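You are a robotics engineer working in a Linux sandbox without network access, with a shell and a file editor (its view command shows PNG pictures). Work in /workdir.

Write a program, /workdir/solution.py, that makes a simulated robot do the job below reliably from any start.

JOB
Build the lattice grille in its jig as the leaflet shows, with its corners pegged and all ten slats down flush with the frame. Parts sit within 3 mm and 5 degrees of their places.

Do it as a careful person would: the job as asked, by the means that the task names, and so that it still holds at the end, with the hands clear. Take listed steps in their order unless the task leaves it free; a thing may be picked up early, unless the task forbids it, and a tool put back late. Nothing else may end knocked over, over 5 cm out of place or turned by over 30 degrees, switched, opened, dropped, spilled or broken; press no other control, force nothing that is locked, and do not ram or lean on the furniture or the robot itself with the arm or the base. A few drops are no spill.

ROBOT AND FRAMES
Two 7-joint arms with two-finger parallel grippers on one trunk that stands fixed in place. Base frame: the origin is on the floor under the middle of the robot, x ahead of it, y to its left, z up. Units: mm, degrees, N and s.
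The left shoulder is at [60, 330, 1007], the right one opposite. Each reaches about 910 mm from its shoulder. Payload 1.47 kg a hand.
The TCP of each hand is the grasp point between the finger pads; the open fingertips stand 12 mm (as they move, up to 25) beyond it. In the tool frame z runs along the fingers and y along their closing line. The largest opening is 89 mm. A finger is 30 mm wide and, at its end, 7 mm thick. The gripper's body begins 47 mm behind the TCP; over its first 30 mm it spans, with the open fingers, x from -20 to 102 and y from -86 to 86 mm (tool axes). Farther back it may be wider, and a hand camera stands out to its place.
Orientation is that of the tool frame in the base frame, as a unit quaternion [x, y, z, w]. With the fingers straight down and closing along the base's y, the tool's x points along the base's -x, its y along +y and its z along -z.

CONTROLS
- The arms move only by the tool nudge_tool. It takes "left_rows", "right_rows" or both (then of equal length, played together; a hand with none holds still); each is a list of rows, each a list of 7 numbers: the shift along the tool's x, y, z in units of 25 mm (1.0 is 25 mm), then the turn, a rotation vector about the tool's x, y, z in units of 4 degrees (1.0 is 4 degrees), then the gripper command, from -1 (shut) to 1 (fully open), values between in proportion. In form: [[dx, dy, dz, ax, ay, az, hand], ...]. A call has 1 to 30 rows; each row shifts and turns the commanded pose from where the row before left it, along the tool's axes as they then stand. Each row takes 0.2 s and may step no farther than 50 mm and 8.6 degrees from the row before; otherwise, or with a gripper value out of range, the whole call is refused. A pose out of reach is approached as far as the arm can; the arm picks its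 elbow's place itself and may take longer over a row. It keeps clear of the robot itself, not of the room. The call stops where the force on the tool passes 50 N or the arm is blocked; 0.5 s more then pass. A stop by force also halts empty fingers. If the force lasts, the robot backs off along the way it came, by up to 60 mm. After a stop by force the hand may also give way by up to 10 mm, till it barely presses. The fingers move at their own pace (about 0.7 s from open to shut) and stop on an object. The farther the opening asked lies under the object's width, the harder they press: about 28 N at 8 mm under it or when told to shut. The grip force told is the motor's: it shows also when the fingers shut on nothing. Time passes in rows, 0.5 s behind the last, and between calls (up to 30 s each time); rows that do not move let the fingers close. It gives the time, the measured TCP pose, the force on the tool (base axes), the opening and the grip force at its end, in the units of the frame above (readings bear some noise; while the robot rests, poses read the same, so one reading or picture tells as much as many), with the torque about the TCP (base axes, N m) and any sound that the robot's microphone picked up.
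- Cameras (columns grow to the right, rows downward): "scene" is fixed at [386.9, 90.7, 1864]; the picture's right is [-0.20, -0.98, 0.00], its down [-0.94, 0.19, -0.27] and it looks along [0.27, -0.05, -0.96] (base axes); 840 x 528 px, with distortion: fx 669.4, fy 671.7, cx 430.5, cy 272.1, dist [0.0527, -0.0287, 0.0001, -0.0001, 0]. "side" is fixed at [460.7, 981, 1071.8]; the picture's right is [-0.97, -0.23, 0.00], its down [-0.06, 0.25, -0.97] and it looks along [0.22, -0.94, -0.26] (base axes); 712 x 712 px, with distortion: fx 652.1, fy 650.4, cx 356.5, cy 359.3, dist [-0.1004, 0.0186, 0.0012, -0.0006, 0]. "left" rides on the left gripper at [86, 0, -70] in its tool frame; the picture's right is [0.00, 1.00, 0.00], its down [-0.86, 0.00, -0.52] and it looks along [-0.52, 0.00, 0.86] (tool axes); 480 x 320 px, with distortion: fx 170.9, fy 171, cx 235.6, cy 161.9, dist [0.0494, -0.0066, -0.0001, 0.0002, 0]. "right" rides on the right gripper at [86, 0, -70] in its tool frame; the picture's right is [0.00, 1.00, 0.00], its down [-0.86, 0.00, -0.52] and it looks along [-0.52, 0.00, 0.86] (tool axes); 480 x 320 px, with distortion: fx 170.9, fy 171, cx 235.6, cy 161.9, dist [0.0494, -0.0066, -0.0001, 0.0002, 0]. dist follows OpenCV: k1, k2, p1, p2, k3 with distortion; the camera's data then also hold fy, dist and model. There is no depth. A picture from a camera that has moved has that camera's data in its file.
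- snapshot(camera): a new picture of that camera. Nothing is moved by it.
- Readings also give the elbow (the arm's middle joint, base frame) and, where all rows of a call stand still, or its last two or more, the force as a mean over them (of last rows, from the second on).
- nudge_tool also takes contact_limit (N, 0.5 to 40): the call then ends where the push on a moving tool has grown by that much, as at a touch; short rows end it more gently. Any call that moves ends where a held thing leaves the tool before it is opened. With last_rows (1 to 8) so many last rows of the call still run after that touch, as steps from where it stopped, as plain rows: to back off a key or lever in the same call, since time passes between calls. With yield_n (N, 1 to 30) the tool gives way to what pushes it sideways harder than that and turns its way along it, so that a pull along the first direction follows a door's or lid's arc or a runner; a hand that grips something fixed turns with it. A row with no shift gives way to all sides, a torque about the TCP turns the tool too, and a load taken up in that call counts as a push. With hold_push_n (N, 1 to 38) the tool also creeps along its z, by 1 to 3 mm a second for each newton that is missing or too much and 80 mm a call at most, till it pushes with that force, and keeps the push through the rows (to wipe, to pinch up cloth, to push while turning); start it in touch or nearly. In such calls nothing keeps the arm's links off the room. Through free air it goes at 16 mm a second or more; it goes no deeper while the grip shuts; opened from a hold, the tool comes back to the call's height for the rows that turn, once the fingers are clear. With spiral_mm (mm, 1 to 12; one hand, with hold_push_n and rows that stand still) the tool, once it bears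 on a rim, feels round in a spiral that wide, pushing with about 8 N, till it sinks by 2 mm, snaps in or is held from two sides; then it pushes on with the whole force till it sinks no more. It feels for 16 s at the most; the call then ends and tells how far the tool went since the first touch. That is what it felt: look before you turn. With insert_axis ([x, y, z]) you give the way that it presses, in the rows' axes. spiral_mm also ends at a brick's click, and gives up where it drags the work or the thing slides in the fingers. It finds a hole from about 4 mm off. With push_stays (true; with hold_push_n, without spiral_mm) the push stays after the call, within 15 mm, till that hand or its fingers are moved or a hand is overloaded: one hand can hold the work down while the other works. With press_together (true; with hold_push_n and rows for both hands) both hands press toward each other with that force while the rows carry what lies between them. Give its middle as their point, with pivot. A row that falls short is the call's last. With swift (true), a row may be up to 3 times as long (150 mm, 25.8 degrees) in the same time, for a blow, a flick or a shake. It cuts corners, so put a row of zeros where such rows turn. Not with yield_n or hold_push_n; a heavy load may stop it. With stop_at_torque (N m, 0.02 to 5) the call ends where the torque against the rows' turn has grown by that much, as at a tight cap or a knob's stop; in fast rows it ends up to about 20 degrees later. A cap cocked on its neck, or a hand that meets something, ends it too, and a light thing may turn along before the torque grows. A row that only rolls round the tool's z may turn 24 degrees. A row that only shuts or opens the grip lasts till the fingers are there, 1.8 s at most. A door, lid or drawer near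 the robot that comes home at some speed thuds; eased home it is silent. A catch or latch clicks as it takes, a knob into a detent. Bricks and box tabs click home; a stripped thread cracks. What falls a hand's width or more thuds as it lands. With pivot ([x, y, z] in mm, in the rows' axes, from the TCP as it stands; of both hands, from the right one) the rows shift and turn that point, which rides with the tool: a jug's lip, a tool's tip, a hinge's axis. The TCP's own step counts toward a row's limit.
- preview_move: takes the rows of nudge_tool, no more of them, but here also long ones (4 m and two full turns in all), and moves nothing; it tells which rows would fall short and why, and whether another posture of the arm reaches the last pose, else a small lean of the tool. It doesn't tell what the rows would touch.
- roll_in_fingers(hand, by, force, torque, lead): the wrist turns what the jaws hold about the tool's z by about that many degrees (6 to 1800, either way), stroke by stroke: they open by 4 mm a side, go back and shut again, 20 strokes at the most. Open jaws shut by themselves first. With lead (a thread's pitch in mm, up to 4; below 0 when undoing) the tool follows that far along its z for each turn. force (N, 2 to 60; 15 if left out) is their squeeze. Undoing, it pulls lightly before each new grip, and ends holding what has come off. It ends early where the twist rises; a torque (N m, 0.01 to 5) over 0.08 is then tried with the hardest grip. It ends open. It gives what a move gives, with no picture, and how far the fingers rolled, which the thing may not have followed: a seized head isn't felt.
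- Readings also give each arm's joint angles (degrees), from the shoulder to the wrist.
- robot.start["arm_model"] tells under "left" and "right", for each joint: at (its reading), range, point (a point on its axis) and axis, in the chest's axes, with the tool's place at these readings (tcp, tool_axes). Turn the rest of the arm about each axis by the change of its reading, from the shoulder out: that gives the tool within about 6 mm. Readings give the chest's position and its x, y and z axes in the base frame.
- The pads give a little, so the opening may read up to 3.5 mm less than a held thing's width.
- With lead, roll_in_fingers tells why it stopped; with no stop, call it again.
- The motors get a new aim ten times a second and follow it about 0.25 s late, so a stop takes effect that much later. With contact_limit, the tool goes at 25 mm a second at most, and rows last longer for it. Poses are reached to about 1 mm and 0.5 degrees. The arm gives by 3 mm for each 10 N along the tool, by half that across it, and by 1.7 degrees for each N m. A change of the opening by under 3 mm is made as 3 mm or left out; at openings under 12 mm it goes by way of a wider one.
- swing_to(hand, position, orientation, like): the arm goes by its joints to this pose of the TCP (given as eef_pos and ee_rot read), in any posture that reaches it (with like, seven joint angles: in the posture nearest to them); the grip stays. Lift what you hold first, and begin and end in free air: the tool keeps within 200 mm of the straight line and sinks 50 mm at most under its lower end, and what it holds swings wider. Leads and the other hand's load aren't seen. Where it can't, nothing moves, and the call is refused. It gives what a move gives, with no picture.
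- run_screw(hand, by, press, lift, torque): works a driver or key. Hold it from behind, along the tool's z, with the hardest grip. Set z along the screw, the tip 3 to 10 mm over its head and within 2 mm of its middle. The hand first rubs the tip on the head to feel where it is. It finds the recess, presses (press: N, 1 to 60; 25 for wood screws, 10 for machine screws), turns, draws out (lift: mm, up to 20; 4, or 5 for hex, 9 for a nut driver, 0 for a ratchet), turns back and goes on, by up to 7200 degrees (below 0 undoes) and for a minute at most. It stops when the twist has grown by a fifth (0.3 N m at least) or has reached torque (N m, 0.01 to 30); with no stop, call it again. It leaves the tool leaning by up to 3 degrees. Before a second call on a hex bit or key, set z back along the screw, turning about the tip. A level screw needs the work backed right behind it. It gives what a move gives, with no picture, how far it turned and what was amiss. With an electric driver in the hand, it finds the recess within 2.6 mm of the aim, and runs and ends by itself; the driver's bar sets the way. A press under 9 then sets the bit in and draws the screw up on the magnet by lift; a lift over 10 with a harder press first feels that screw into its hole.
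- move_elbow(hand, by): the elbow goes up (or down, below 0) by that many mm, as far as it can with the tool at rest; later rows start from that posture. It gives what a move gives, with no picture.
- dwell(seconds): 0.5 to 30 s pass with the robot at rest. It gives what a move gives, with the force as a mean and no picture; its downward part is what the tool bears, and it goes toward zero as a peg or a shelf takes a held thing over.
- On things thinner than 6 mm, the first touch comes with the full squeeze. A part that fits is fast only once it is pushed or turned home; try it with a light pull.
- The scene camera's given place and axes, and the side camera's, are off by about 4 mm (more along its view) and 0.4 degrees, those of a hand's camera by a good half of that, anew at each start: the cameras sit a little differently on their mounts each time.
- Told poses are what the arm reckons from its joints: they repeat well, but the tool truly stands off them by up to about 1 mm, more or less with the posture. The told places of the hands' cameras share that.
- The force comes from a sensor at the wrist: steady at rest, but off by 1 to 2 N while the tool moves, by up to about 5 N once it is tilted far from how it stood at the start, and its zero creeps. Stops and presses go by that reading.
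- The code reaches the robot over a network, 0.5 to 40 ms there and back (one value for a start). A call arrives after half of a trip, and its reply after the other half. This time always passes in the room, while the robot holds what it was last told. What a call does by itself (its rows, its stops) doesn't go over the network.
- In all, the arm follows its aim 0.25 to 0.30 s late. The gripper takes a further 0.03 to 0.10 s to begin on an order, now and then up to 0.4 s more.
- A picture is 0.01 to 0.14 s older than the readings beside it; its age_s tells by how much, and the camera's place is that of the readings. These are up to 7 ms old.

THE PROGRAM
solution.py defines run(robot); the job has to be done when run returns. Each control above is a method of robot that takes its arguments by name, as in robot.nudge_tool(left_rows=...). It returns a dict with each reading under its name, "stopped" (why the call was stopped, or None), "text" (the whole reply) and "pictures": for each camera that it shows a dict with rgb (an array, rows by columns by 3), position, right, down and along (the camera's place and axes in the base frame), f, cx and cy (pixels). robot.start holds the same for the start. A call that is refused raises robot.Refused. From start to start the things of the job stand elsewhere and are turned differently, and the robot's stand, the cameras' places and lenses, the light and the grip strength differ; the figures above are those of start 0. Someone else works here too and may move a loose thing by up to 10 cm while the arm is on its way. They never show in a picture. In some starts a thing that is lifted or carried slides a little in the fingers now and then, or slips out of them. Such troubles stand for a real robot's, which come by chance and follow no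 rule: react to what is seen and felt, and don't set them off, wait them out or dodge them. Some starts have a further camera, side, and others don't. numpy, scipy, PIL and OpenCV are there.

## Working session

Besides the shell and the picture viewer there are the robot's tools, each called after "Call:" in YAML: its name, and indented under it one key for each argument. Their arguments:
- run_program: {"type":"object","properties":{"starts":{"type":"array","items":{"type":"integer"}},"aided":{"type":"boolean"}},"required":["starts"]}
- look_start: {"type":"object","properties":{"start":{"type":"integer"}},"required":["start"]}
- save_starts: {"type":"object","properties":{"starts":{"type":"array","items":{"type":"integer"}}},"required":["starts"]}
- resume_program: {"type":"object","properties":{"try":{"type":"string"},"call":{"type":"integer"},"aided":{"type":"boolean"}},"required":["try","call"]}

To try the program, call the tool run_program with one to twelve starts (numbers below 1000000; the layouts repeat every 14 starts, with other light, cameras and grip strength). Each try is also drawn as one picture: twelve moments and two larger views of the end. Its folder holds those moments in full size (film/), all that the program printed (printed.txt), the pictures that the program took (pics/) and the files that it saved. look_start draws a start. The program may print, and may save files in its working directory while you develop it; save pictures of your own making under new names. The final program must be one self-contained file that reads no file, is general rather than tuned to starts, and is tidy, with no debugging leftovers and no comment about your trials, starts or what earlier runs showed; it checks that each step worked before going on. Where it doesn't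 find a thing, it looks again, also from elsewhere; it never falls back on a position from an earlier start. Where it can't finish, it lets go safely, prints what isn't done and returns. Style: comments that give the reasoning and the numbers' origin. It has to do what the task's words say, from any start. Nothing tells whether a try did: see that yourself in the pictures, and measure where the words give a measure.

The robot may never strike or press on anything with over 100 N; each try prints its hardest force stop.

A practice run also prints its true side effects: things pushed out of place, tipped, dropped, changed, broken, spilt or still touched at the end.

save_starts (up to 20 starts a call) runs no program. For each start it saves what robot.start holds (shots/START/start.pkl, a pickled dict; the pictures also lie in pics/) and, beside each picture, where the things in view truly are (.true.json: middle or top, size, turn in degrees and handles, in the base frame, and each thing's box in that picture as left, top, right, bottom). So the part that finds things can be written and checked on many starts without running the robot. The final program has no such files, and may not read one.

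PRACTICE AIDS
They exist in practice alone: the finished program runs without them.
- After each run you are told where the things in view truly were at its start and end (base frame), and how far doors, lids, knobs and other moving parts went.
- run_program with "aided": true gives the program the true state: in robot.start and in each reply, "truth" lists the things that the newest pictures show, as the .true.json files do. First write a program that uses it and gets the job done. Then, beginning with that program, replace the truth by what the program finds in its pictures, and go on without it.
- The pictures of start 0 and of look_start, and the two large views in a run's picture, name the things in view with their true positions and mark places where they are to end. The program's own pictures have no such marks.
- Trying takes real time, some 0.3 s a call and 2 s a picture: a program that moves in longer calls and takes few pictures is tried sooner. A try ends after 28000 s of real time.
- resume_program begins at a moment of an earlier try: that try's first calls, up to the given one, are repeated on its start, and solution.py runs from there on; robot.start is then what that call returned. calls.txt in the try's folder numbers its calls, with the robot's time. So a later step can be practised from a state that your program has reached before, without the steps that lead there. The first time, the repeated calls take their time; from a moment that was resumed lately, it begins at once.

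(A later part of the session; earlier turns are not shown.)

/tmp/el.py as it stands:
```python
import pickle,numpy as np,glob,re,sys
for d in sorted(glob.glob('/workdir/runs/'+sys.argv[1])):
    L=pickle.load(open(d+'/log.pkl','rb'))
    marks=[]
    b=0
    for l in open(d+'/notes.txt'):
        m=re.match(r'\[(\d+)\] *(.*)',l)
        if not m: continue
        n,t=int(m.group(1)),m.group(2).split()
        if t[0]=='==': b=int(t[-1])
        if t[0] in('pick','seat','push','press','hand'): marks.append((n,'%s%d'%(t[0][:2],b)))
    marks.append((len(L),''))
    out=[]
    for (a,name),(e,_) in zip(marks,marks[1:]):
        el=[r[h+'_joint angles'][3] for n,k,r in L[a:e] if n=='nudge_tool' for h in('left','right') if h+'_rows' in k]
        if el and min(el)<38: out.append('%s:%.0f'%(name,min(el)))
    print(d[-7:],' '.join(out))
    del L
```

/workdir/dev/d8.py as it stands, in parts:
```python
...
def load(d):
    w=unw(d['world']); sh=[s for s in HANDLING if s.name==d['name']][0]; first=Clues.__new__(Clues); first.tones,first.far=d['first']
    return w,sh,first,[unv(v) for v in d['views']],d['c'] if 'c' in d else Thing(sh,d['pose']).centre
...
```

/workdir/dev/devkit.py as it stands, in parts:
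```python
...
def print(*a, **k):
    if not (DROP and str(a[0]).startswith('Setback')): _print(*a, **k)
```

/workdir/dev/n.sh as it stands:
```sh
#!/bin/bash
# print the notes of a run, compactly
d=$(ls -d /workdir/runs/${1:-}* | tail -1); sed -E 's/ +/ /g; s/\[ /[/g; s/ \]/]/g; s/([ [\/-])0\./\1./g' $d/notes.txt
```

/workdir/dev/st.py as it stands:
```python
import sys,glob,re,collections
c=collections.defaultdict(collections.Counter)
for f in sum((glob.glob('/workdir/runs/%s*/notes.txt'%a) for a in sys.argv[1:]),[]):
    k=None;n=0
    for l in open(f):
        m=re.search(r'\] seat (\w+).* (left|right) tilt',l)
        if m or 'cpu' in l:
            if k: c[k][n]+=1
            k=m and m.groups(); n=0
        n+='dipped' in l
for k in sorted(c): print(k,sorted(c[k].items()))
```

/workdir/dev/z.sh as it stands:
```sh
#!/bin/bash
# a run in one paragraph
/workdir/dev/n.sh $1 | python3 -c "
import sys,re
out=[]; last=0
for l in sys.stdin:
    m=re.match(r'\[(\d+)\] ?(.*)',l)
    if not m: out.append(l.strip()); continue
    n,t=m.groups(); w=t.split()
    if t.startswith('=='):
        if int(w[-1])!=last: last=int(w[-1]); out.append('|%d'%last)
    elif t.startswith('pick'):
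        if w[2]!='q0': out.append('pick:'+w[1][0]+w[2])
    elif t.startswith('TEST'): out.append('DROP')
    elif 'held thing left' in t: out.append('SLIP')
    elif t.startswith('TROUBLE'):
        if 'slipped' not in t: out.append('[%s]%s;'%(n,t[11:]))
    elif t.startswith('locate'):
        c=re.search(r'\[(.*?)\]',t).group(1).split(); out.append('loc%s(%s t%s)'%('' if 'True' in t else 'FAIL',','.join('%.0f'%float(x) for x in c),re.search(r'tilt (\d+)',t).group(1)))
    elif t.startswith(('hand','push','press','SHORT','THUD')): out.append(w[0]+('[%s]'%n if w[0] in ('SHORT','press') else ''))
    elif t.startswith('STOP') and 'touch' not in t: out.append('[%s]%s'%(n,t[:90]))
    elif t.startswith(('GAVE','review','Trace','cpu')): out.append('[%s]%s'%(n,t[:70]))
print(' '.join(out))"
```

```bash
cd /workdir/dev; for s in 50 51 52 53 54 55 56 57 58 59; do echo -n "$s: "; ./z.sh 029_start$s; done; ls /workdir/runs/029_start57 /workdir/runs/029_start57/film | head -40 | tr '\n' ' '; ls /workdir/runs/029_start57/pics | tail -6
```

```text
50: |1 |2 |3 |4 |5 |6 |7 |8 |9 |10 |11 |12 |13 |14 press[565] press[579] press[592] SHORT[596] SHORT[598] |15 press[637] |16 |17 SLIP locFAIL(784,19,751 t130) locFAIL(785,17,754 t109) loc(686,457,758 t1) [764]cpu 128 time 1246.8
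51: |1 |2 |3 push loc(849,-305,754 t0) |4 |5 |6 |7 |8 SLIP loc(740,-306,758 t91) push loc(741,-306,758 t91) push loc(742,-306,758 t92) push loc(743,-306,758 t90) pick:rq1 [427] maple slat has something in the fingers' way; loc(743,-306,758 t88) pick:rq1 hand SHORT[453] |9 |10 |11 |12 |13 SLIP loc(585,-298,758 t88) pick:rq1 hand |14 |15 |16 |17 SHORT[925] [927]cpu 184 time 1505.2
52: |1 [98] rail is not where it was; loc(777,226,754 t0) |2 |3 |4 |5 |6 |7 |8 |9 SLIP loc(702,-265,757 t0) |10 |11 |12 |13 |14 |15 press[596] |16 |17 [691]cpu 119 time 1088.2
53: |1 |2 |3 push loc(861,-297,754 t0) |4 SLIP loc(609,-20,752 t62) pick:rq1 [253] peg is not between the fingers as it should be; loc(611,-28,752 t68) push loc(612,-12,752 t60) push loc(536,-22,746 t84) pick:lq3 [318] peg has to be laid down and taken anew; loc(712,7,754 t80) pick:lq1 hand |5 |6 |7 |8 |9 |10 |11 |12 |13 |14 |15 |16 |17 [804]cpu 155 time 1402.6
54: |1 |2 |3 push loc(884,-298,754 t1) |4 |5 |6 |7 |8 |9 |10 |11 |12 |13 |14 |15 |16 |17 [778]cpu 140 time 1150.4
55: |1 |2 |3 |4 |5 |6 |7 |8 |9 |10 |11 |12 |13 |14 |15 |16 |17 [661]cpu 99 time 1036.4
56: |1 |2 |3 push loc(873,-191,755 t0) |4 |5 |6 |7 |8 |9 |10 |11 |12 |13 |14 |15 |16 |17 SHORT[674] [674]cpu 111 time 1053.9
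57: press[101] [104]STOP row 7 (left hand): the force on the tool passed its limit at 56 N (the readings are f |1 |2 |3 push loc(782,-285,754 t1) |4 |5 |6 |7 |8 |9 |10 |11 |12 |13 |14 |15 SHORT[613] |16 |17 [693]cpu 114 time 1110.9
58: |1 |2 |3 SLIP loc(953,-218,754 t179) pick:rq2 [185] stile is not where it was; loc(967,-295,754 t179) pick:rq2 hand hand SHORT[238] |4 |5 |6 |7 |8 |9 |10 |11 |12 |13 |14 |15 press[631] SHORT[637] SHORT[639] |16 |17 [737]cpu 129 time 1191.1
59: |1 [104] rail is not where it was; SHORT[107] loc(755,241,753 t0) SLIP loc(768,254,751 t90) pick:lq1 hand |2 |3 push loc(851,-272,754 t0) |4 |5 |6 |7 |8 |9 |10 SLIP loc(682,-243,757 t1) |11 |12 |13 |14 |15 |16 |17 [772]cpu 144 time 1271.1
/workdir/runs/029_start57: calls.txt cp114.pkl cp144.pkl cp175.pkl cp184.pkl cp197.pkl cp227.pkl cp258.pkl cp289.pkl cp320.pkl cp351.pkl cp382.pkl cp413.pkl cp444.pkl cp46.pkl cp475.pkl cp506.pkl cp537.pkl cp578.pkl cp60.pkl cp623.pkl cp653.pkl film film.png log.pkl notes.txt pics printed.txt seen solution.py  /workdir/runs/029_start57/film: 00_0s.png 01_37s.png 02_80s.png 03_118s.png 04_169s.png 05_250s.png 06_394s.png 736_right.json
736_right.png
740_left.json
740_left.png
745_right.json
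745_right.png
```

```bash
cd /workdir/dev; timeout 300 python /tmp/el.py '029_*'; python st.py 029 | head -30; for r in /workdir/runs/029_*; do grep -h " seat " $r/notes.txt | awk '{if ($(NF-1)>0) printf "%s/%s/%s ", $3, $(NF-1), $NF}'; echo; done
```

```text
start50 pi0:35 se0:36 pi3:35 se9:37 se11:38 se14:37 se17:38
start51 pu3:32 se11:35
start52 pi2:30 se2:33 pi3:32 se3:33 se9:36 se10:36 se11:36
start53 pi2:35 se2:36 pu3:34 pi3:35 pi4:37 se9:35 se10:37
start54 pi0:38 pi2:38 se2:36 pu3:38 pi3:36 se10:37 se11:36
start55 pi0:34 pi2:37 pi3:36 se4:34 se16:38
start56 pi2:35 se2:37 pu3:28 pi3:36 se10:38 se11:35 se14:35
start57 pr0:37 pi2:36 se2:37 pu3:38 se10:38 se11:37
start58 pi0:34 se0:37 pi2:33 se2:34 pi3:37 pi3:36 ha3:26 se8:38 se9:36 se10:38 se11:36
start59 pi0:33 pi2:34 se2:36 pu3:34 pi3:36 se3:38 se9:36 se10:37 se14:37 se17:37
('maple', 'left') [(1, 2)]
('maple', 'right') [(0, 2), (1, 54), (2, 4)]
('peg', 'left') [(1, 29), (2, 1)]
('peg', 'right') [(0, 1), (1, 10)]
('rail', 'left') [(0, 1), (1, 19)]
('rail', 'right') [(1, 1)]
('stile', 'left') [(1, 2), (2, 1)]
('stile', 'right') [(1, 17)]
('walnut', 'left') [(1, 32), (2, 4), (3, 2), (9, 1), (13, 1)]
rail/15.0/2.1 stile/2.0/2.3 walnut/1.0/3.8 walnut/1.0/3.8 walnut/7.0/3.0 
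rail/15.0/2.1 stile/2.0/2.4 walnut/3.0/2.7 walnut/9.0/2.2 
rail/15.0/2.2 walnut/1.0/3.4 walnut/9.0/2.3 
rail/15.0/2.1 walnut/1.0/3.2 walnut/8.0/2.4 
rail/15.0/2.4 walnut/1.0/3.6 walnut/8.0/2.7 
rail/15.0/2.3 stile/2.0/2.3 walnut/1.0/3.6 walnut/8.0/2.7 
rail/15.0/2.4 stile/2.0/2.7 maple/2.0/2.6 walnut/1.0/3.4 walnut/1.0/3.6 walnut/8.0/2.7 
rail/15.0/2.0 maple/1.0/2.8 maple/1.0/3.1 walnut/1.0/3.2 walnut/8.0/2.3 
rail/15.0/2.0 stile/2.0/2.6 maple/2.0/2.5 walnut/1.0/3.7 walnut/1.0/3.7 walnut/8.0/2.9 
rail/15.0/2.3 maple/1.0/3.1 walnut/1.0/3.8 walnut/1.0/3.6 walnut/9.0/2.5 
```

```bash
cd /workdir/dev; ./n.sh 029_start57 | cut -c1-210 | awk -F'[][]' '$2>=70 && $2<=116'; cat > /tmp/rows.py <<'E'
import pickle,numpy as np,sys
np.set_printoptions(precision=1,suppress=True,linewidth=200)
L=pickle.load(open('/workdir/runs/%s/log.pkl'%sys.argv[1],'rb'))
for i in range(int(sys.argv[2]),int(sys.argv[3])):
    n,k,r=L[i]
    for h in 'left','right':
      if n=='nudge_tool' and h+'_rows' in k:
        rows=np.array(k[h+'_rows'])
        print(i,h[0],len(rows),rows[:,:3].sum(0)*25,k.get('contact_limit'),np.array(r[h+'_eef_pos']),r[h+'_joint angles'][3],np.array(r[h+'_wrist_force']),r[h+'_finger_gap'],(r['stopped'] or '')[11:int(sys.argv[4]) if len(sys.argv)>4 else 18])
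E
python /tmp/rows.py 029_start57 100 108 400
```

```text
[75] held [.43 -.67 .4 -.33 .21 .11] #6 118/1.00/.25 #7 73/.73/.13 [.87 .8]
[80] held [.12 .23 -.52 .17 -.48 -.03] #8 122/.98/.26 #9 129/.91/.10 [.93 .86]
[80] above [-.17 -.76 12.25 -15.28 .33 -.37]
[82] STOP row 5 ( touch
[85] held [-.25 -.15 -.09 .3 .18 -.04] #10 121/.98/.25 #11 121/.97/.10 [.96 .87]
[85] dipped [.09 -.41 6.91 -15.52 .12 .17] [.3 -.3 .9]
[90] placed [.77 4.04 -.4 -.03 -1.47 -.76] #12 210/.42/.46 #13 144/.49/.66 [.35 .58] [.45 .48] 
[101] placed [.35 2.59 3.06 -.06 .05 -.01] #14 284/.49/.12 #15 239/.27/.87 #16 290/.43/.43 [.47 .5] [.14 .54] [.36 .56] 
[101] way round rail [-142. -435. -421. -196.]
[101] press left [3.17 2.94] 12
[104] STOP row 7 (left hand): the force on the tool passed its limit at 56 N (the readings are from after the stop); the commanded pose is now the measured one
[114] placed [-.11 -.98 -.15 -.03 .01 -.04] #17 288/1.00/.08 #18 253/1.00/.10 #19 286/1.00/.11 [.98 .93] [.97 .93] [.98 .93] 
[114] way round rail [840. 175. 175. 518.]
[114] == checkpoint 114 built 1
[114] pick left q0 s0 t1 p10 r0 d18 .0
102 l 16 [49.3  0.4 44.3] None [819.8   9.3 853.1] 36.8 [ 0.5 -0.1  0.4] 0.0 
103 l 1 [-7.5 18.3 37. ] 5 [819.2   8.9 811.2] 38.1 [ 0.1 -0.4  0.8] 0.0 
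104 l 7 [-1.8  4.4  9. ] 12 [819.7   9.1 805. ] 37.3 [-0.9 -0.1  3.1] 0.0 row 7 (left hand): the force on the tool passed its limit at 56 N (the readings are from after the stop); the commanded pose is now the measured one
105 l 1 [  5.2 -12.9 -26.6] None [820.    9.5 835. ] 37.5 [-0.3 -0.1  0.4] 0.0 
106 l 16 [ 35.    9.8 -62.1] None [767.1  -8.8 875.4] 62.0 [0.7 0.  0.2] 60.0 
```

```bash
cd /workdir/dev; ./n.sh 029_start50 | cut -c1-200 | awk -F'[][]' '$2>=545 && $2<=665' | grep -v "held\|way round\|sight"; python /tmp/rows.py 029_start50 564 600
```

```text
[545] above [.13 .31 26.94 -.92 -.62 .1]
[547] STOP row 5 ( touch
[550] dipped [-.24 .05 21.75 -.76 .22 -.11] [-.6 -.3 .6]
[554] above [-.2 .03 27.31 -.76 .21 -.06]
[559] dipped [.92 . 20.16 -1. .24 -.32] [-1.5 1. 2.9]
[560] STOP row 4 ( touch
[565] placed [-1.23 -.23 12.04 .01 .07 -.08] #146 135/.56/.15 #147 137/.83/.14 [.53 .44] [.78 .73] 
[565] press left [12.19 11.89] 12
[569] STOP row 11 touch
[579] placed [-.67 .36 11.63 -.04 .02 -.07] #148 219/.80/.24 #149 191/.61/.43 #150 241/.63/.21 [.81 .32] [.59 .38] [.61 .52] 
[579] press left [11.67 11.59] 25
[582] STOP row 16 touch
[592] placed [-.94 .12 11.67 -.04 .03 -.01] #151 226/.77/.22 #152 192/.59/.43 #153 242/.64/.23 [.79 .38] [.58 .38] [.61 .65] 
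[592] press left [11.72 11.62] 38
[596] SHORT left [.78 -.03 -23.19 .4 -.08 -.17] [46.1, 64.9, -42.4, 53.0, 39.2, 73.5, -77.9]
[598] SHORT left [.09 1.15 23.39 -.81 -.16 -.08] [45.4, 64.4, -41.7, 52.0, 38.4, 75.1, -77.4]
[607] placed [.09 -.6 -.01 -.02 .01 -.06] #154 142/.87/.20 #155 119/.51/.25 #156 185/.63/.12 [.84 .62] [.5 .] [.62 .31] 
[607] == checkpoint 607 built 15
[607] pick left q0 s0 t1 p10 r0 d12 .0
[615] gap 8.1 [.1 -.6 1.4]
[616] seat walnut slat left tilt .0 5.2
[626] above [-1.22 .27 27.09 .11 .39 -.48]
[631] differ walnut slat [.61 .54] [-.46 -.04 -.87 -. -.1 -.06] [-.48 .03 -.11 . .3 -.11]
[631] dipped [-.47 -.27 18.48 -.06 -.39 -.01] [-.1 -.7 .9]
[632] STOP row 6 ( touch
[637] placed [-.26 .36 6.37 -. 2.32 .23] #165 121/.68/.23 #166 30/.47/.65 [.65 .] [.45 .] 
[637] press left [11.24 1.49] 12
[653] placed [.36 .12 -.03 .02 -.08 .23] #167 187/.67/.11 #168 161/.58/.12 #169 142/.92/.21 [.65 .4] [.56 .] [.89 .63] 
[653] == checkpoint 653 built 16
[653] pick left q0 s-1 t1 p20 r0 d12 2.6
[662] gap 8.1 [-.2 -.4 1.3]
[663] seat walnut slat left tilt 1.0 3.8
566 r 12 [-180.3  248.2  -51.4] None [ 560.4 -459.1  879.5] 113.9 [-0.4  0.3 -0.6] 19.1 
567 l 25 [ 1.3  4.4 -4.8] None [683.9  14.  841.6] 49.8 [-0.2  0.2  0.9] 0.0 
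568 l 1 [ 0.   0.  24.1] 5 [683.9  13.7 817.6] 51.7 [-0.4 -0.5  1.2] 0.0 
569 l 13 [ 0.   0.  19.2] 12 [685.3  14.2 813.4] 52.9 [-0.4 -0.4  2. ] 0.0 row 11 
570 l 1 [  0.   -0.3 -30. ] None [684.4  13.8 842.6] 50.0 [-0.6 -0.6  1. ] 0.0 
571 l 16 [ 25.1   4.4 -40.5] None [653.   -9.8 874.2] 100.4 [-0.3 -0.8  0.8] 60.0 
574 l 24 [30.9 22.6 16. ] None [622.6 -39.5 844.3] 62.8 [-0.2 -0.1  0.7] 60.0 
577 l 4 [  8.7 -66.1   0. ] None [652.5  20.1 844.3] 64.8 [-0.3 -0.7  1.3] 60.0 
580 l 12 [ 20.8 -17.2   4. ] None [682.5  18.2 840.4] 50.7 [-0.4 -0.7  1. ] 0.0 
581 l 1 [ 0.   0.  24.6] 5 [682.2  18.6 815.5] 52.6 [-0.2 -0.4  0.9] 0.0 
582 l 16 [ 0.  0. 23.] 25 [683.8  18.7 813.2] 52.9 [-0.6  0.2  3.4] 0.0 row 16 
583 l 1 [  0.    0.1 -30. ] None [682.1  18.2 843.6] 51.3 [-0.2 -0.7  1.1] 0.0 
584 l 16 [ 27.7   0.9 -40.3] None [653.4 -10.6 875. ] 100.2 [-0.3 -0.4  0.9] 60.0 
587 l 24 [30.9 22.6 16. ] None [623.4 -41.1 844.8] 63.1 [-0.3 -0.3  1.4] 60.0 
590 l 4 [  8.7 -66.1   0. ] None [652.2  18.5 845.7] 64.9 [-0.3 -1.1  1.3] 60.0 
593 l 12 [ 21.4 -16.9   4. ] None [682.7  16.7 840.5] 50.3 [-0.3 -0.4  0.7] 0.0 
594 l 1 [ 0.   0.  24.5] 5 [682.1  16.6 817. ] 52.4 [-0.4 -0.6  0.5] 0.0 
595 l 19 [ 0.   0.  27.4] 38 [683.9  16.7 812.7] 53.0 [-13.3   6.6  32.3] 0.0 
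597 l 1 [  0.   -0.2 -30. ] None [682.4  17.1 818.4] 52.0 [-0.5 -0.3  0.9] 0.0 
599 l 16 [ 25.1   1.6 -63.8] None [654.1  -8.3 876.3] 100.6 [ 0.1 -0.5  1. ] 60.0 
```

```bash
cd /workdir/dev; grep -H " press " /workdir/runs/02[6789]_*/notes.txt | grep -v "027_start40\|028_start40" | sed 's/.*runs.//; s/.notes.txt//' | tr -s ' '; python - <<'E'
import pickle,re
for run,i in (('51',453),('51',925),('56',674),('57',613),('58',238),('59',107),('50',596)):
    L=pickle.load(open('/workdir/runs/029_start%s/log.pkl'%run,'rb'))
    for j in (i-1,):
        n,k,r=L[j]; t=r['text']
        print(run,j,n,[ (a,len(b)) if a.endswith('rows') else (a,b) for a,b in k.items()],' | '.join(l for l in t.splitlines() if not re.match(r'(left|right|time|chest)',l))[:330])
E
grep -h SHORT /workdir/runs/029_*/notes.txt | tr -s ' ' | cut -c1-150
```

```text
026_start30:[571] press left [11.89 -0.38] 12
027_start33:[723] press right [-1.41 5.62] 12
027_start38:[662] press right [ 5.02 -1.69] 12
028_start49:[774] press left [20.44 -1.66] 12
029_start50:[565] press left [12.19 11.89] 12
029_start50:[579] press left [11.67 11.59] 25
029_start50:[592] press left [11.72 11.62] 38
029_start50:[637] press left [11.24 1.49] 12
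029_start52:[596] press left [ 2.31 12.56] 12
029_start57:[101] press left [3.17 2.94] 12
029_start58:[631] press left [14.48 -0.45] 12
51 452 nudge_tool [('left_rows', 17)] 
51 924 nudge_tool [('left_rows', 12)] 
56 673 nudge_tool [('right_rows', 19)] 
57 612 nudge_tool [('right_rows', 13)] stops so far: 1, the hardest at 56 N
58 237 nudge_tool [('left_rows', 9)] 
59 106 nudge_tool [('right_rows', 12)] 
50 595 nudge_tool [('contact_limit', 38), ('left_rows', 19)] 
[596] SHORT left [ 0.78 -0.03 -23.19 0.4 -0.08 -0.17] [46.1, 64.9, -42.4, 53.0, 39.2, 73.5, -77.9]
[598] SHORT left [ 0.09 1.15 23.39 -0.81 -0.16 -0.08] [45.4, 64.4, -41.7, 52.0, 38.4, 75.1, -77.4]
[453] SHORT left [ 4.14 3.92 2. 0.29 0.02 -0.69] [24.7, 20.7, -21.5, 84.2, 46.3, 79.8, 35.2]
[925] SHORT left [-4.62 -0.45 -2.12 0.11 0.04 -0.2 ] [8.1, 11.0, -52.8, 119.7, 10.8, 54.0, -7.7]
[674] SHORT right [-3.29 1.36 -4.4 -0.45 -0.2 0.31] [23.3, 19.3, -70.6, 118.4, 21.4, 57.2, -15.6]
[613] SHORT right [-4.16 0.61 -3.22 -0.36 0.02 0.31] [13.2, 12.4, -58.1, 119.5, 12.5, 54.4, -8.9]
[238] SHORT left [-2.6 -0.35 17.8 -0.14 0.15 -0.3 ] [-1.9, 74.4, 13.5, 25.5, 36.4, 118.4, 128.1]
[637] SHORT left [-0.67 0.88 -5.47 -0.16 -0.16 -0.01] [25.2, 58.5, -11.8, 56.3, 11.1, 66.0, 104.1]
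[639] SHORT left [ 0.53 -1.04 6.6 0.16 -0. -0. ] [25.1, 56.8, -11.9, 55.3, 10.9, 68.8, 104.2]
[107] SHORT right [-3.23 1.21 -4.05 -0.45 0.42 0.41] [16.2, 13.6, -61.6, 119.5, 14.2, 54.5, -10.0]
```

```bash
cd /workdir/dev; for s in 50 51 52 53 54 55 56 57 58 59; do ./n.sh 029_start$s | awk -v s=$s '/ seat /{if(n>5)print s,l,n; n=0;l=$0} / dipped /{n++} END{if(n>5)print s,l,n}'; done; ./n.sh 029_start54 | awk '/seat walnut/{k++} k>=1' | grep "seat\|above\|dipped\|placed" | cut -c1-90 | paste - - | head -40
```

```text
51 [811] seat walnut slat left tilt 9.0 2.2 9
54 [637] seat walnut slat left tilt 8.0 2.7 13
[524] seat walnut slat left tilt .0 20.4	[534] above [.14 -.06 26.8 -.12 .14 -.01]
[539] dipped [.07 -.21 18.52 .23 -.04 -.05] [-.8 .4 -.5]	[545] placed [.29 -.1 -.21 .01 .02 .17] #141 99/.58/.16 #142 117/.80/.15 [.55 .] [.77 .] 
[556] seat walnut slat left tilt .0 5.0	[566] above [.5 -.88 26.51 .01 -2.11 -.2]
[571] dipped [-.62 .07 19.76 -.15 2.53 -.25] [-.4 .4 -.4]	[575] above [.55 -.27 25.54 -.09 -1.93 -.15]
[580] dipped [-.64 .03 17.9 .01 .59 -.07] [-.4 .2 -.6]	[586] placed [-.26 .1 1.71 -. 1.18 .07] #155 100/.60/.19 #156 13/.23/.64 [.57 .] [.06 .29]
[597] placed [-.37 .33 .1 -.04 .02 .09] #157 129/.94/.15 #158 122/.57/.35 #159 188/.64/.14	[606] seat walnut slat left tilt 1.0 3.6
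[616] above [-.78 -.42 26.16 -.79 .91 -.1]	[621] dipped [.39 -.15 18.67 -1.11 -.21 -.13] [-.7 .5 -.3]
[627] placed [-.07 .13 -.11 -.01 -.02 .1] #168 101/.66/.12 #169 141/.87/.20 [.63 .] [.85 .	[637] seat walnut slat left tilt 8.0 2.7
[647] above [-1.27 -.07 28.55 -8.09 .6 -.39]	[652] dipped [.42 -.01 25.35 -7.99 .14 .01] [-1. .9 -.6]
[656] above [.25 .12 26.66 -8.15 .73 .06]	[661] dipped [.06 -.08 23.14 -7.85 -1.21 .] [-.4 .6 .4]
[665] above [-.42 -. 26.3 -8.02 .7 -.05]	[670] dipped [-.39 -.17 25.34 -7.97 -.1 -.03] [-1.4 .9 -.1]
[674] above [.25 -1.28 25.99 -8.07 .72 -.13]	[679] dipped [-.45 -.32 25.79 -7.9 .4 .12] [-.7 2. -.5]
[683] above [-.39 -.66 27.05 -7.94 1.2 -.03]	[688] dipped [.7 -.27 23.15 -8.1 -1.45 -.18] [-1.6 .8 3.1]
[692] above [-.1 -.17 24.64 -8.16 -.69 .12]	[697] dipped [-.55 -.01 22.07 -8.15 -.09 .07] [.5 -.6 2.8]
[701] above [-.51 -.93 26.74 -8.05 .25 -.02]	[706] dipped [-.64 -.7 26.27 -8.07 .24 -.04] [-1. .8 .1]
[710] above [-.26 -.8 26.75 -8.07 -.29 -.2]	[715] dipped [.12 -.26 25.97 -8.01 -.02 .16] [-1.2 .5 -.1]
[719] above [.05 -.55 26.59 -8. -.06 .33]	[725] dipped [-.06 -.37 20.06 -8.15 1.87 -.08] [1.4 .7 3.8]
[729] above [.79 .29 28.99 -7.9 -.79 .15]	[734] dipped [.37 -.01 21.98 -8.04 -.13 .04] [-.8 .7 2.9]
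[738] above [.35 . 26.62 -8.07 .09 .1]	[743] dipped [.08 -1.56 26.76 -8.11 .22 .] [-1.8 . .9]
[747] above [.45 .16 26.52 -7.85 -.36 .21]	[752] dipped [-1.1 -.47 26.49 -8.27 .07 -.28] [-.9 .6 -.1]
[756] above [.68 -.77 26.95 -7.9 -.19 .11]	[761] dipped [.73 -.02 21.64 -7.93 -.01 .21] [-1.7 .8 2.9]
[766] placed [.03 .01 -.7 -. -.11 .22] #226 158/.63/.20 #227 126/.90/.15 [.62 .] [.88 .14]	[775] placed [-.62 .22 . .06 .16 -.32] #228 131/.73/.12 #229 137/.91/.10 [.7 .38] [.87 .38
[775] placed [-.47 -.02 .13 .03 .07 -.27] #230 96/1.00/.13 #231 146/.79/.06 [.95 .58] [.76	[775] placed [-.33 .02 .09 .02 .04 -.33] #232 120/.71/.10 #233 145/.77/.05 [.67 .29] [.73 
[775] placed [-.21 -.01 .1 -.02 -.13 -.33] #234 111/.71/.12 #235 134/.78/.07 [.67 .38] [.7	[775] placed [.28 .12 -.18 .01 .03 -.25] #236 104/.66/.14 #237 47/1.00/.08 [.65 .1] [.9 .]
[775] placed [-.5 -.12 -.16 -.01 -.25 -.36] #238 88/.72/.12 #239 109/.69/.05 [.69 .27] [.6	[775] placed [1.29 .72 -.1 -.01 .01 .1] #240 78/.67/.13 #241 129/.72/.09 [.61 .38] [.69 .]
[775] placed [.43 .69 .08 -. .17 .07] #242 188/.64/.12 #243 131/.63/.12 [.62 .41] [.61 .] 	[775] placed [-. .69 .04 -.02 .17 .03] #244 180/.67/.12 #245 162/.60/.15 [.65 .42] [.59 .]
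[775] placed [-.58 .21 -.51 -.02 -.06 .16] #246 112/.69/.09 #247 72/.71/.06 [.67 .] [.65 .	
```

```bash
cd /workdir/dev; for r in /workdir/runs/02[6789]_*; do ./n.sh $(basename $r) | awk '/ seat /{if(t>3)printf "t%d:%d ", t,n; n=0;t=($3=="walnut")?$7+0:0} / dipped /{n++} END{if(t>3)printf "t%d:%d ", t,n}'; done; echo; ./n.sh 029_start51 | awk -F'[][]' '$2>=811' | grep "seat\|above\|dipped" | cut -c1-90 | paste - - | head -12;  python /tmp/rows.py 029_start54 643 720 | grep " l " | cut -c1-110
```

```text
t8:1 t7:1 t7:1 t8:6 t7:1 t7:1 t9:1 t8:1 t8:4 t7:1 t6:1 t9:1 t7:1 t7:2 t7:1 t8:1 t7:1 t7:1 t9:1 t7:1 t6:1 t7:1 t7:1 t7:1 t9:9 t9:2 t8:1 t8:13 t8:1 t8:1 t8:1 t8:3 t9:1 
[811] seat walnut slat left tilt 9.0 2.2	[821] above [1.91 -.2 32.34 9.06 -2.44 -.47]
[826] dipped [-.04 -.22 25.39 9.2 -.37 -.13] [-.6 -.8 -.3]	[830] above [-.07 .15 26.65 8.76 .27 .]
[835] dipped [.27 .02 25.48 8.88 -.32 -.1] [-.6 -.6 -.6]	[839] above [.37 1. 27.38 9.08 .27 -.16]
[845] dipped [.01 .22 22.56 9.22 .79 .02] [.3 .1 3.3]	[849] above [.28 .19 26.15 9.06 -.64 .]
[854] dipped [-.69 .51 20.86 9.05 1.83 .06] [-.3 -.3 .6]	[858] above [-.14 -.15 28.53 8.9 -1.85 -.08]
[863] dipped [-.1 .58 20.85 8.94 1.8 .08] [.1 -.5 .5]	[867] above [.35 -.45 28.12 9.21 -1.67 -.16]
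[872] dipped [-.38 .88 20.89 8.99 1.79 .06] [-.3 -.8 .7]	[876] above [1.05 -.21 27.78 9.16 -1.64 -.06]
[881] dipped [-.85 .17 24.58 8.79 .68 .07] [1.3 -.8 1.1]	[885] above [-.27 -.38 27. 8.68 .1 .22]
[890] dipped [.21 .38 22.44 9.24 .76 -.13] [3.1 -.9 .3]	[894] above [-.45 -.4 25.9 8.79 -.73 -.3]
[900] dipped [.01 1.4 17.48 9.36 .03 -.06] [2.2 -.2 2.7]	
643 l 1 [-7.9  2.8 20.7] 6 [779.9  54.  832.9] 43.2 [-0.8  0.8 -0.1] 8.0 
644 l 1 [-5.7  2.1 13.7] 5 [779.8  53.9 817.5] 43.9 [-0.8  0.6  0. ] 8.0 
648 l 1 [-1.5  0.3  0.9] 5 [780.4  54.6 816.5] 43.4 [-0.9  0.5 -0.1] 8.0 
649 l 5 [-2.9  1.2  7.4] 4 [780.2  55.1 811.3] 43.8 [-0.7  0.5  0. ] 8.0 row 5 (
653 l 1 [ 1.1 -0.4 -1.5] 5 [780.2  55.  813.7] 43.8 [-0.9  0.7 -0.2] 8.0 
657 l 1 [ 0.7 -0.4 -0.7] 5 [781.2  54.1 814.8] 41.3 [-0.7  0.6  0.3] 8.0 
658 l 5 [-2.8  1.2  7.4] 4 [780.6  54.3 809.6] 41.4 [-0.7  0.2  0.5] 8.0 row 5 (
662 l 1 [ 0.5 -0.4 -3.1] 5 [780.4  54.5 812.2] 43.4 [-1.   1.2 -0.6] 8.0 
666 l 1 [ 0.5 -0.7 -0.6] 5 [781.2  54.7 812.9] 41.4 [-0.8  0.5  0.1] 8.0 
667 l 5 [-2.9  1.1  7.4] 4 [781.2  54.2 810.8] 41.5 [-0.8  0.8  0. ] 8.0 row 5 (
671 l 1 [ 0.4 -0.2 -2. ] 5 [781.8  54.6 812.9] 41.5 [-1.6  0.5 -0.4] 8.0 
675 l 1 [ 1.7  0.7 -1. ] 5 [781.   53.4 815.4] 41.5 [-1.1  0.6  0. ] 8.0 
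676 l 5 [-2.8  1.1  7.4] 4 [780.6  54.  812.2] 41.9 [-0.8  1.2 -0.3] 8.0 row 4 (
680 l 1 [ 0.5  0.1 -1.8] 5 [780.7  54.1 814.8] 41.9 [-0.9  1.6 -0.5] 8.0 
684 l 1 [ 0.1  0.3 -0.9] 5 [779.7  53.9 816.2] 41.8 [-0.8  0.6 -0.2] 8.0 
685 l 4 [-2.6  1.1  7.4] 4 [780.4  54.  810. ] 41.4 [-1.6  0.8  2.8] 8.0 
689 l 1 [ 2.1 -1.1 -5.4] 5 [780.   54.1 813.3] 43.5 [-0.9  0.6 -0.1] 8.0 
693 l 1 [ 0.3  0.4 -2.2] 5 [780.1  54.2 815.4] 42.7 [-1.1  1.3 -0.1] 8.0 
694 l 4 [-2.9  1.   7.3] 4 [780.4  54.2 809. ] 43.6 [-0.3 -0.2  1.8] 8.0 
698 l 1 [ 2.2 -1.9 -6. ] 5 [780.2  54.2 813.6] 43.1 [-0.9  0.7 -0.1] 8.0 
702 l 1 [ 0.9  0.1 -0.3] 5 [780.7  53.9 814.9] 43.1 [-0.8  0.7 -0.1] 8.0 
703 l 5 [-2.9  1.1  7.4] 4 [780.4  53.8 813. ] 43.1 [-1.1  0.7  0.2] 8.0 row 4 (
707 l 1 [ 0.1  0.2 -1.4] 5 [780.9  53.8 814.7] 41.9 [-1.3  0.7  0.5] 8.0 
711 l 1 [-0.6 -0.3 -0.4] 5 [780.9  54.2 814.5] 42.2 [-1.6  0.5  0.3] 8.0 
712 l 4 [-2.9  1.1  7.4] 4 [780.6  54.5 813.4] 42.5 [-1.4  0.6  0.1] 8.0 row 4 (
716 l 1 [ 0.4  0.1 -0.9] 5 [780.2  54.7 814.2] 43.0 [-0.9  0.5 -0.2] 8.0 
```

```bash
cd /workdir/dev; cat devkit.py; cat src/10_geometry.py | sed -n 1,90p
```

```text
# ---- dev only ----
import pickle as _pk, os as _os, time as _tm
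np.set_printoptions(precision=2, suppress=True, linewidth=200)
class Spy:
    now = None
    def __init__(s, robot):
        s.r = robot; s.start = robot.start; s.Refused = robot.Refused; s.log = [('start', {}, robot.start)]; s.last = dict(robot.start); Spy.now = s
    def __getattr__(s, n):
        def call(**k):
            r = getattr(s.r, n)(**k); s.log.append((n, k, r)); s.last.update(r)
            if 'thud' in r.get('text', ''): note('   THUD')
            if r.get('stopped'): note('   STOP', r['stopped'][11:18] + (' touch' if 'as was asked' in r['stopped'] else r['stopped'][18:200]))
            return r
        return call
    def save(s): _pk.dump(s.log, open('log.pkl', 'wb'))
def note(*a): print('[%d]' % (len(Spy.now.log) - 1 if Spy.now else 0), *a, file=open('notes.txt', 'a') if Spy.now else None)
def truth(thing):
    c = thing.at(0, 0, thing.shape.size[2] / 2); T = [t for t in Spy.now.last.get('truth', []) if thing.shape.name in t['name']]
    if not T: return ''
    t = min(T, key=lambda t: norm(t['centre'] - c)); return 'true%s y%d t%d' % (t['centre'] - c, t['yaw'], t['tilt'])
def show(view, things, others, tag=''):
    im = cv2.resize(view.rgb[..., ::-1].astype(np.uint8), None, fx=2, fy=2, interpolation=cv2.INTER_CUBIC); out = []
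    for t in things:
        o = Outline(view, t, others)
        if len(o):
            m, f = o.measure(1.5); ok = f & (abs(m) < 1)
            for p, k in zip(o.pixels, ok): cv2.circle(im, tuple(((p + .5) * 2 - .5).round().astype(int).tolist()), 1, (0, 255, 255) if k else (0, 0, 255), -1)
            out.append('%d/%.2f/%.2f' % (len(o), ok.mean(), np.median(abs(m[f])) if f.any() else 9))
        else: out.append('-')
    _os.makedirs('seen', exist_ok=True); show.n = getattr(show, 'n', 0) + 1
    cv2.imwrite('seen/%03d%s.jpg' % (show.n, tag), im); return '#%d %s' % (show.n, out[0])
def six(p): return between(np.eye(4), p)
def preset(robot):
    job = Job(robot); job.jig.pose = step(734.83, 20.2, 739.85, rz=.04)
    job.arms[0].mount.pose = step(0.24, -0.21, -2.02, -0.04, 0.07, 0.12); job.arms[1].mount.pose = step(1.53, 2.75, 0.54, 0.03, -0.06, -0.22)
    return job
_SH = {s.name: s for s in (RAIL, STILE, PEG, MAPLE_SLAT, WALNUT_SLAT, JIG, BENCH, PEG_BLOCK, MAPLE_RACK, WALNUT_RACK)}
RESUME, UPTO = None, 99
def state(job): return dict(world=[(t.shape.name, t.pose, t in job.strays, job.built.get(t)) for t in job.world], lost=packw(job.lost), first=job.first_sight and (job.first_sight.tones.astype(np.float16), job.first_sight.far.astype(np.float16)) if not hasattr(job, 'ff') else job.ff, tried=job.tried, holes=job.holes, mounts=[m.pose for m in (job.scene_mount, job.arms[0].mount, job.arms[1].mount)], aims=[(a.aim, a.opening) for a in job.arms])
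def checkpoint(job):
    n = len(Spy.now.log) - 1 + (RESUME[1] if RESUME else 0); _pk.dump(state(job), open('cp%d.pkl' % n, 'wb')); note('== checkpoint', n, 'built', len(job.built))
    if not hasattr(job, 'ff'): job.ff = _os.path.abspath('cp%d.pkl' % n)
def restore(job, f=None):
    if not RESUME and not f: return False
    d = _pk.load(open(f or '/workdir/runs/%s/cp%d.pkl' % RESUME, 'rb')); job.world = []
    for name, pose, stray, built in d['world']:
        t = Thing(_SH[name], pose); job.world.append(t)
        if stray: job.strays.add(t)
        if built is not None: job.built[t] = built
    job.bench, job.jig = job.world[:2]; job.lost = [Thing(_SH[a], p) for a, p in d['lost']]; job.tried = d['tried']; job.holes = d.get('holes') or [t.pose @ step(x, 0, PEG_FLOOR) for t in job.world if t.shape is PEG_BLOCK for x in row(4, PEG_PITCH)] + [job.jig.pose @ q for k, q in SEATS if k is PEG]
    first = _pk.load(open(d['first'], 'rb'))['first'] if isinstance(d['first'], str) else d['first']
    job.first_sight = Clues.__new__(Clues); job.first_sight.tones, job.first_sight.far = (a.astype(np.float32) for a in first)
    for m, p in zip((job.scene_mount, job.arms[0].mount, job.arms[1].mount), d['mounts']): m.pose = p
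    for a, (p, o) in zip(job.arms, d['aims']): a.aim, a.opening = p, o
    return True
def describe(g):
    M = (inv(g.pivot) @ g.pose @ inv(DOWN))[:3, :3]; roll, mp, _ = Rotation.from_matrix(M).as_euler('XYZ', degrees=True)
    return 'q%d s%.0f t%.0f p%.0f r%.0f d%.0f' % (g.quarters, g.pivot[0, 3] / 33.4, g.pivot[0, 0], -mp, roll, g.depth)
def packv(v): return dict(rgb=v.rgb.astype(np.uint8), matrix=v.matrix, distortion=v.distortion, pose=v.pose, screens=[(s.shape.boxes, s.pose) for s in v.screens])
def packw(w): return [(t.shape.name, t.pose) for t in w]
DROP, SEED = {}, 0      # shape name -> chance per long carry
_init = Job.__init__
def _job_init(self, robot): _init(self, robot); Spy.job = self
Job.__init__ = _job_init
def _nudge(s, **k):
    call = s.__getattr__('nudge_tool'); h = 'left' if 'left_rows' in k else 'right'; arm = s.job.arms[h == 'right']; rows = k[h + '_rows']
    if 'rng' not in s.__dict__: s.rng = np.random.default_rng(SEED + int(1000 * abs(s.start['left_eef_pos'][0]))); s.dropped = []
    if arm.load and len(k) == 1 and norm(np.sum(rows, 0)[:3]) > 3 and arm.load not in s.dropped and s.rng.random() < DROP.get(arm.load.shape.name.split()[0], 0):
        n = int(s.rng.integers(2, max(3, int(len(rows) * s.rng.choice([0.5, 1]))))); rows = [list(r) for r in rows[:n + 2]]; s.dropped.append(arm.load)
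        for r in rows[n:]: r[6] = float(2 * (arm.grasp.width + 16) / OPEN - 1)
        note('   TEST DROP', arm.load.shape.name, n, len(k[h + '_rows'])); call(**{h + '_rows': rows})
        return dict(call(**{h + '_rows': [[0] * 6 + [-1]]}), stopped='the held thing left the tool')
    return call(**k)
Spy.nudge_tool = _nudge
_build = Job.build
def _go_on(self):
    while True:
        try: return _build(self)
        except Trouble as t:
            shape, seat = self.vacancies()[0]
            if not DROP or shape in BARS: raise
            note('GAVE UP ON ONE', t); self.free_hands(); self.lost = []
            for p in self.loose():
                if p in self.strays and p.shape is shape: self.built[p] = step(z=-1000)
            self.built[Thing(shape, seat)] = seat
Job.build = _go_on
_print = print
def print(*a, **k):
    if not (DROP and str(a[0]).startswith('Setback')): _print(*a, **k)
"""Builds the lattice grille in its jig, in the leaflet's order.

Two rails, two stiles on their laps, four corner pegs, six maple slats with
the notches up, four walnut slats with the notches down.

The scene camera finds the things on the bench. The joints have only 0.4 mm of
play, which is less than the cameras' mounts and the arms are off. So the hands'
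cameras are calibrated on the jig, and each part is measured against the jig by
both of them while it hangs over its seat. Once let go, it is measured again and
pressed down if it stands proud. Every approach to anything stops at a light touch.
A part that has slipped or was moved is searched for and taken again, however it lies.
"""

import collections
import functools
import itertools

import cv2
import numpy as np
from scipy.ndimage import gaussian_filter1d
from scipy.spatial.transform import Rotation

# ---------------------------------------------------------------------------
# Poses: 4 x 4 matrices in the base frame, mm and degrees
# ---------------------------------------------------------------------------

inv = np.linalg.inv
norm = np.linalg.norm


def step(x=0.0, y=0.0, z=0.0, rx=0.0, ry=0.0, rz=0.0):
    """The pose with this origin and this rotation vector."""
    pose = np.eye(4)
    pose[:3, :3] = cv2.Rodrigues(np.radians([rx, ry, rz]))[0]
    pose[:3, 3] = x, y, z
    return pose


def between(a, b):
    """The six numbers of the step that leads from a to b, in a's axes."""
    d = inv(a) @ b
    return np.r_[d[:3, 3], Rotation.from_matrix(d[:3, :3]).as_rotvec(degrees=True)]


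def apply(pose, points):
    """The points as the pose, or each of a stack of poses, places them."""
    shift = pose[:3, 3] if pose.ndim == 2 else pose[..., None, :3, 3]
    return np.asarray(points) @ pose[..., :3, :3].swapaxes(-1, -2) + shift


def raised(pose, height):
    return step(z=height) @ pose


def stepped(pose, frame, six):
    """The pose after a step that is given in the axes of another frame."""
    return frame @ step(*six) @ inv(frame) @ pose


def heading(vector):
    return np.degrees(np.arctan2(vector[1], vector[0]))


def wrapped(angle):
    return (angle + 180) % 360 - 180


def unit(v):
    return v / np.maximum(norm(v, axis=-1, keepdims=True), 1e-9)


def dot(a, b):
    return (a * b).sum(-1)


def tilt_of(pose):
    return np.degrees(np.arccos(np.clip(pose[..., 2, 2], -1, 1)))


def grid(*axes):
    return np.array(list(itertools.product(*axes)), float)


def row(count, pitch):
    """Evenly spaced places, centred on zero."""
    return (np.arange(count) - (count - 1) / 2) * pitch
```

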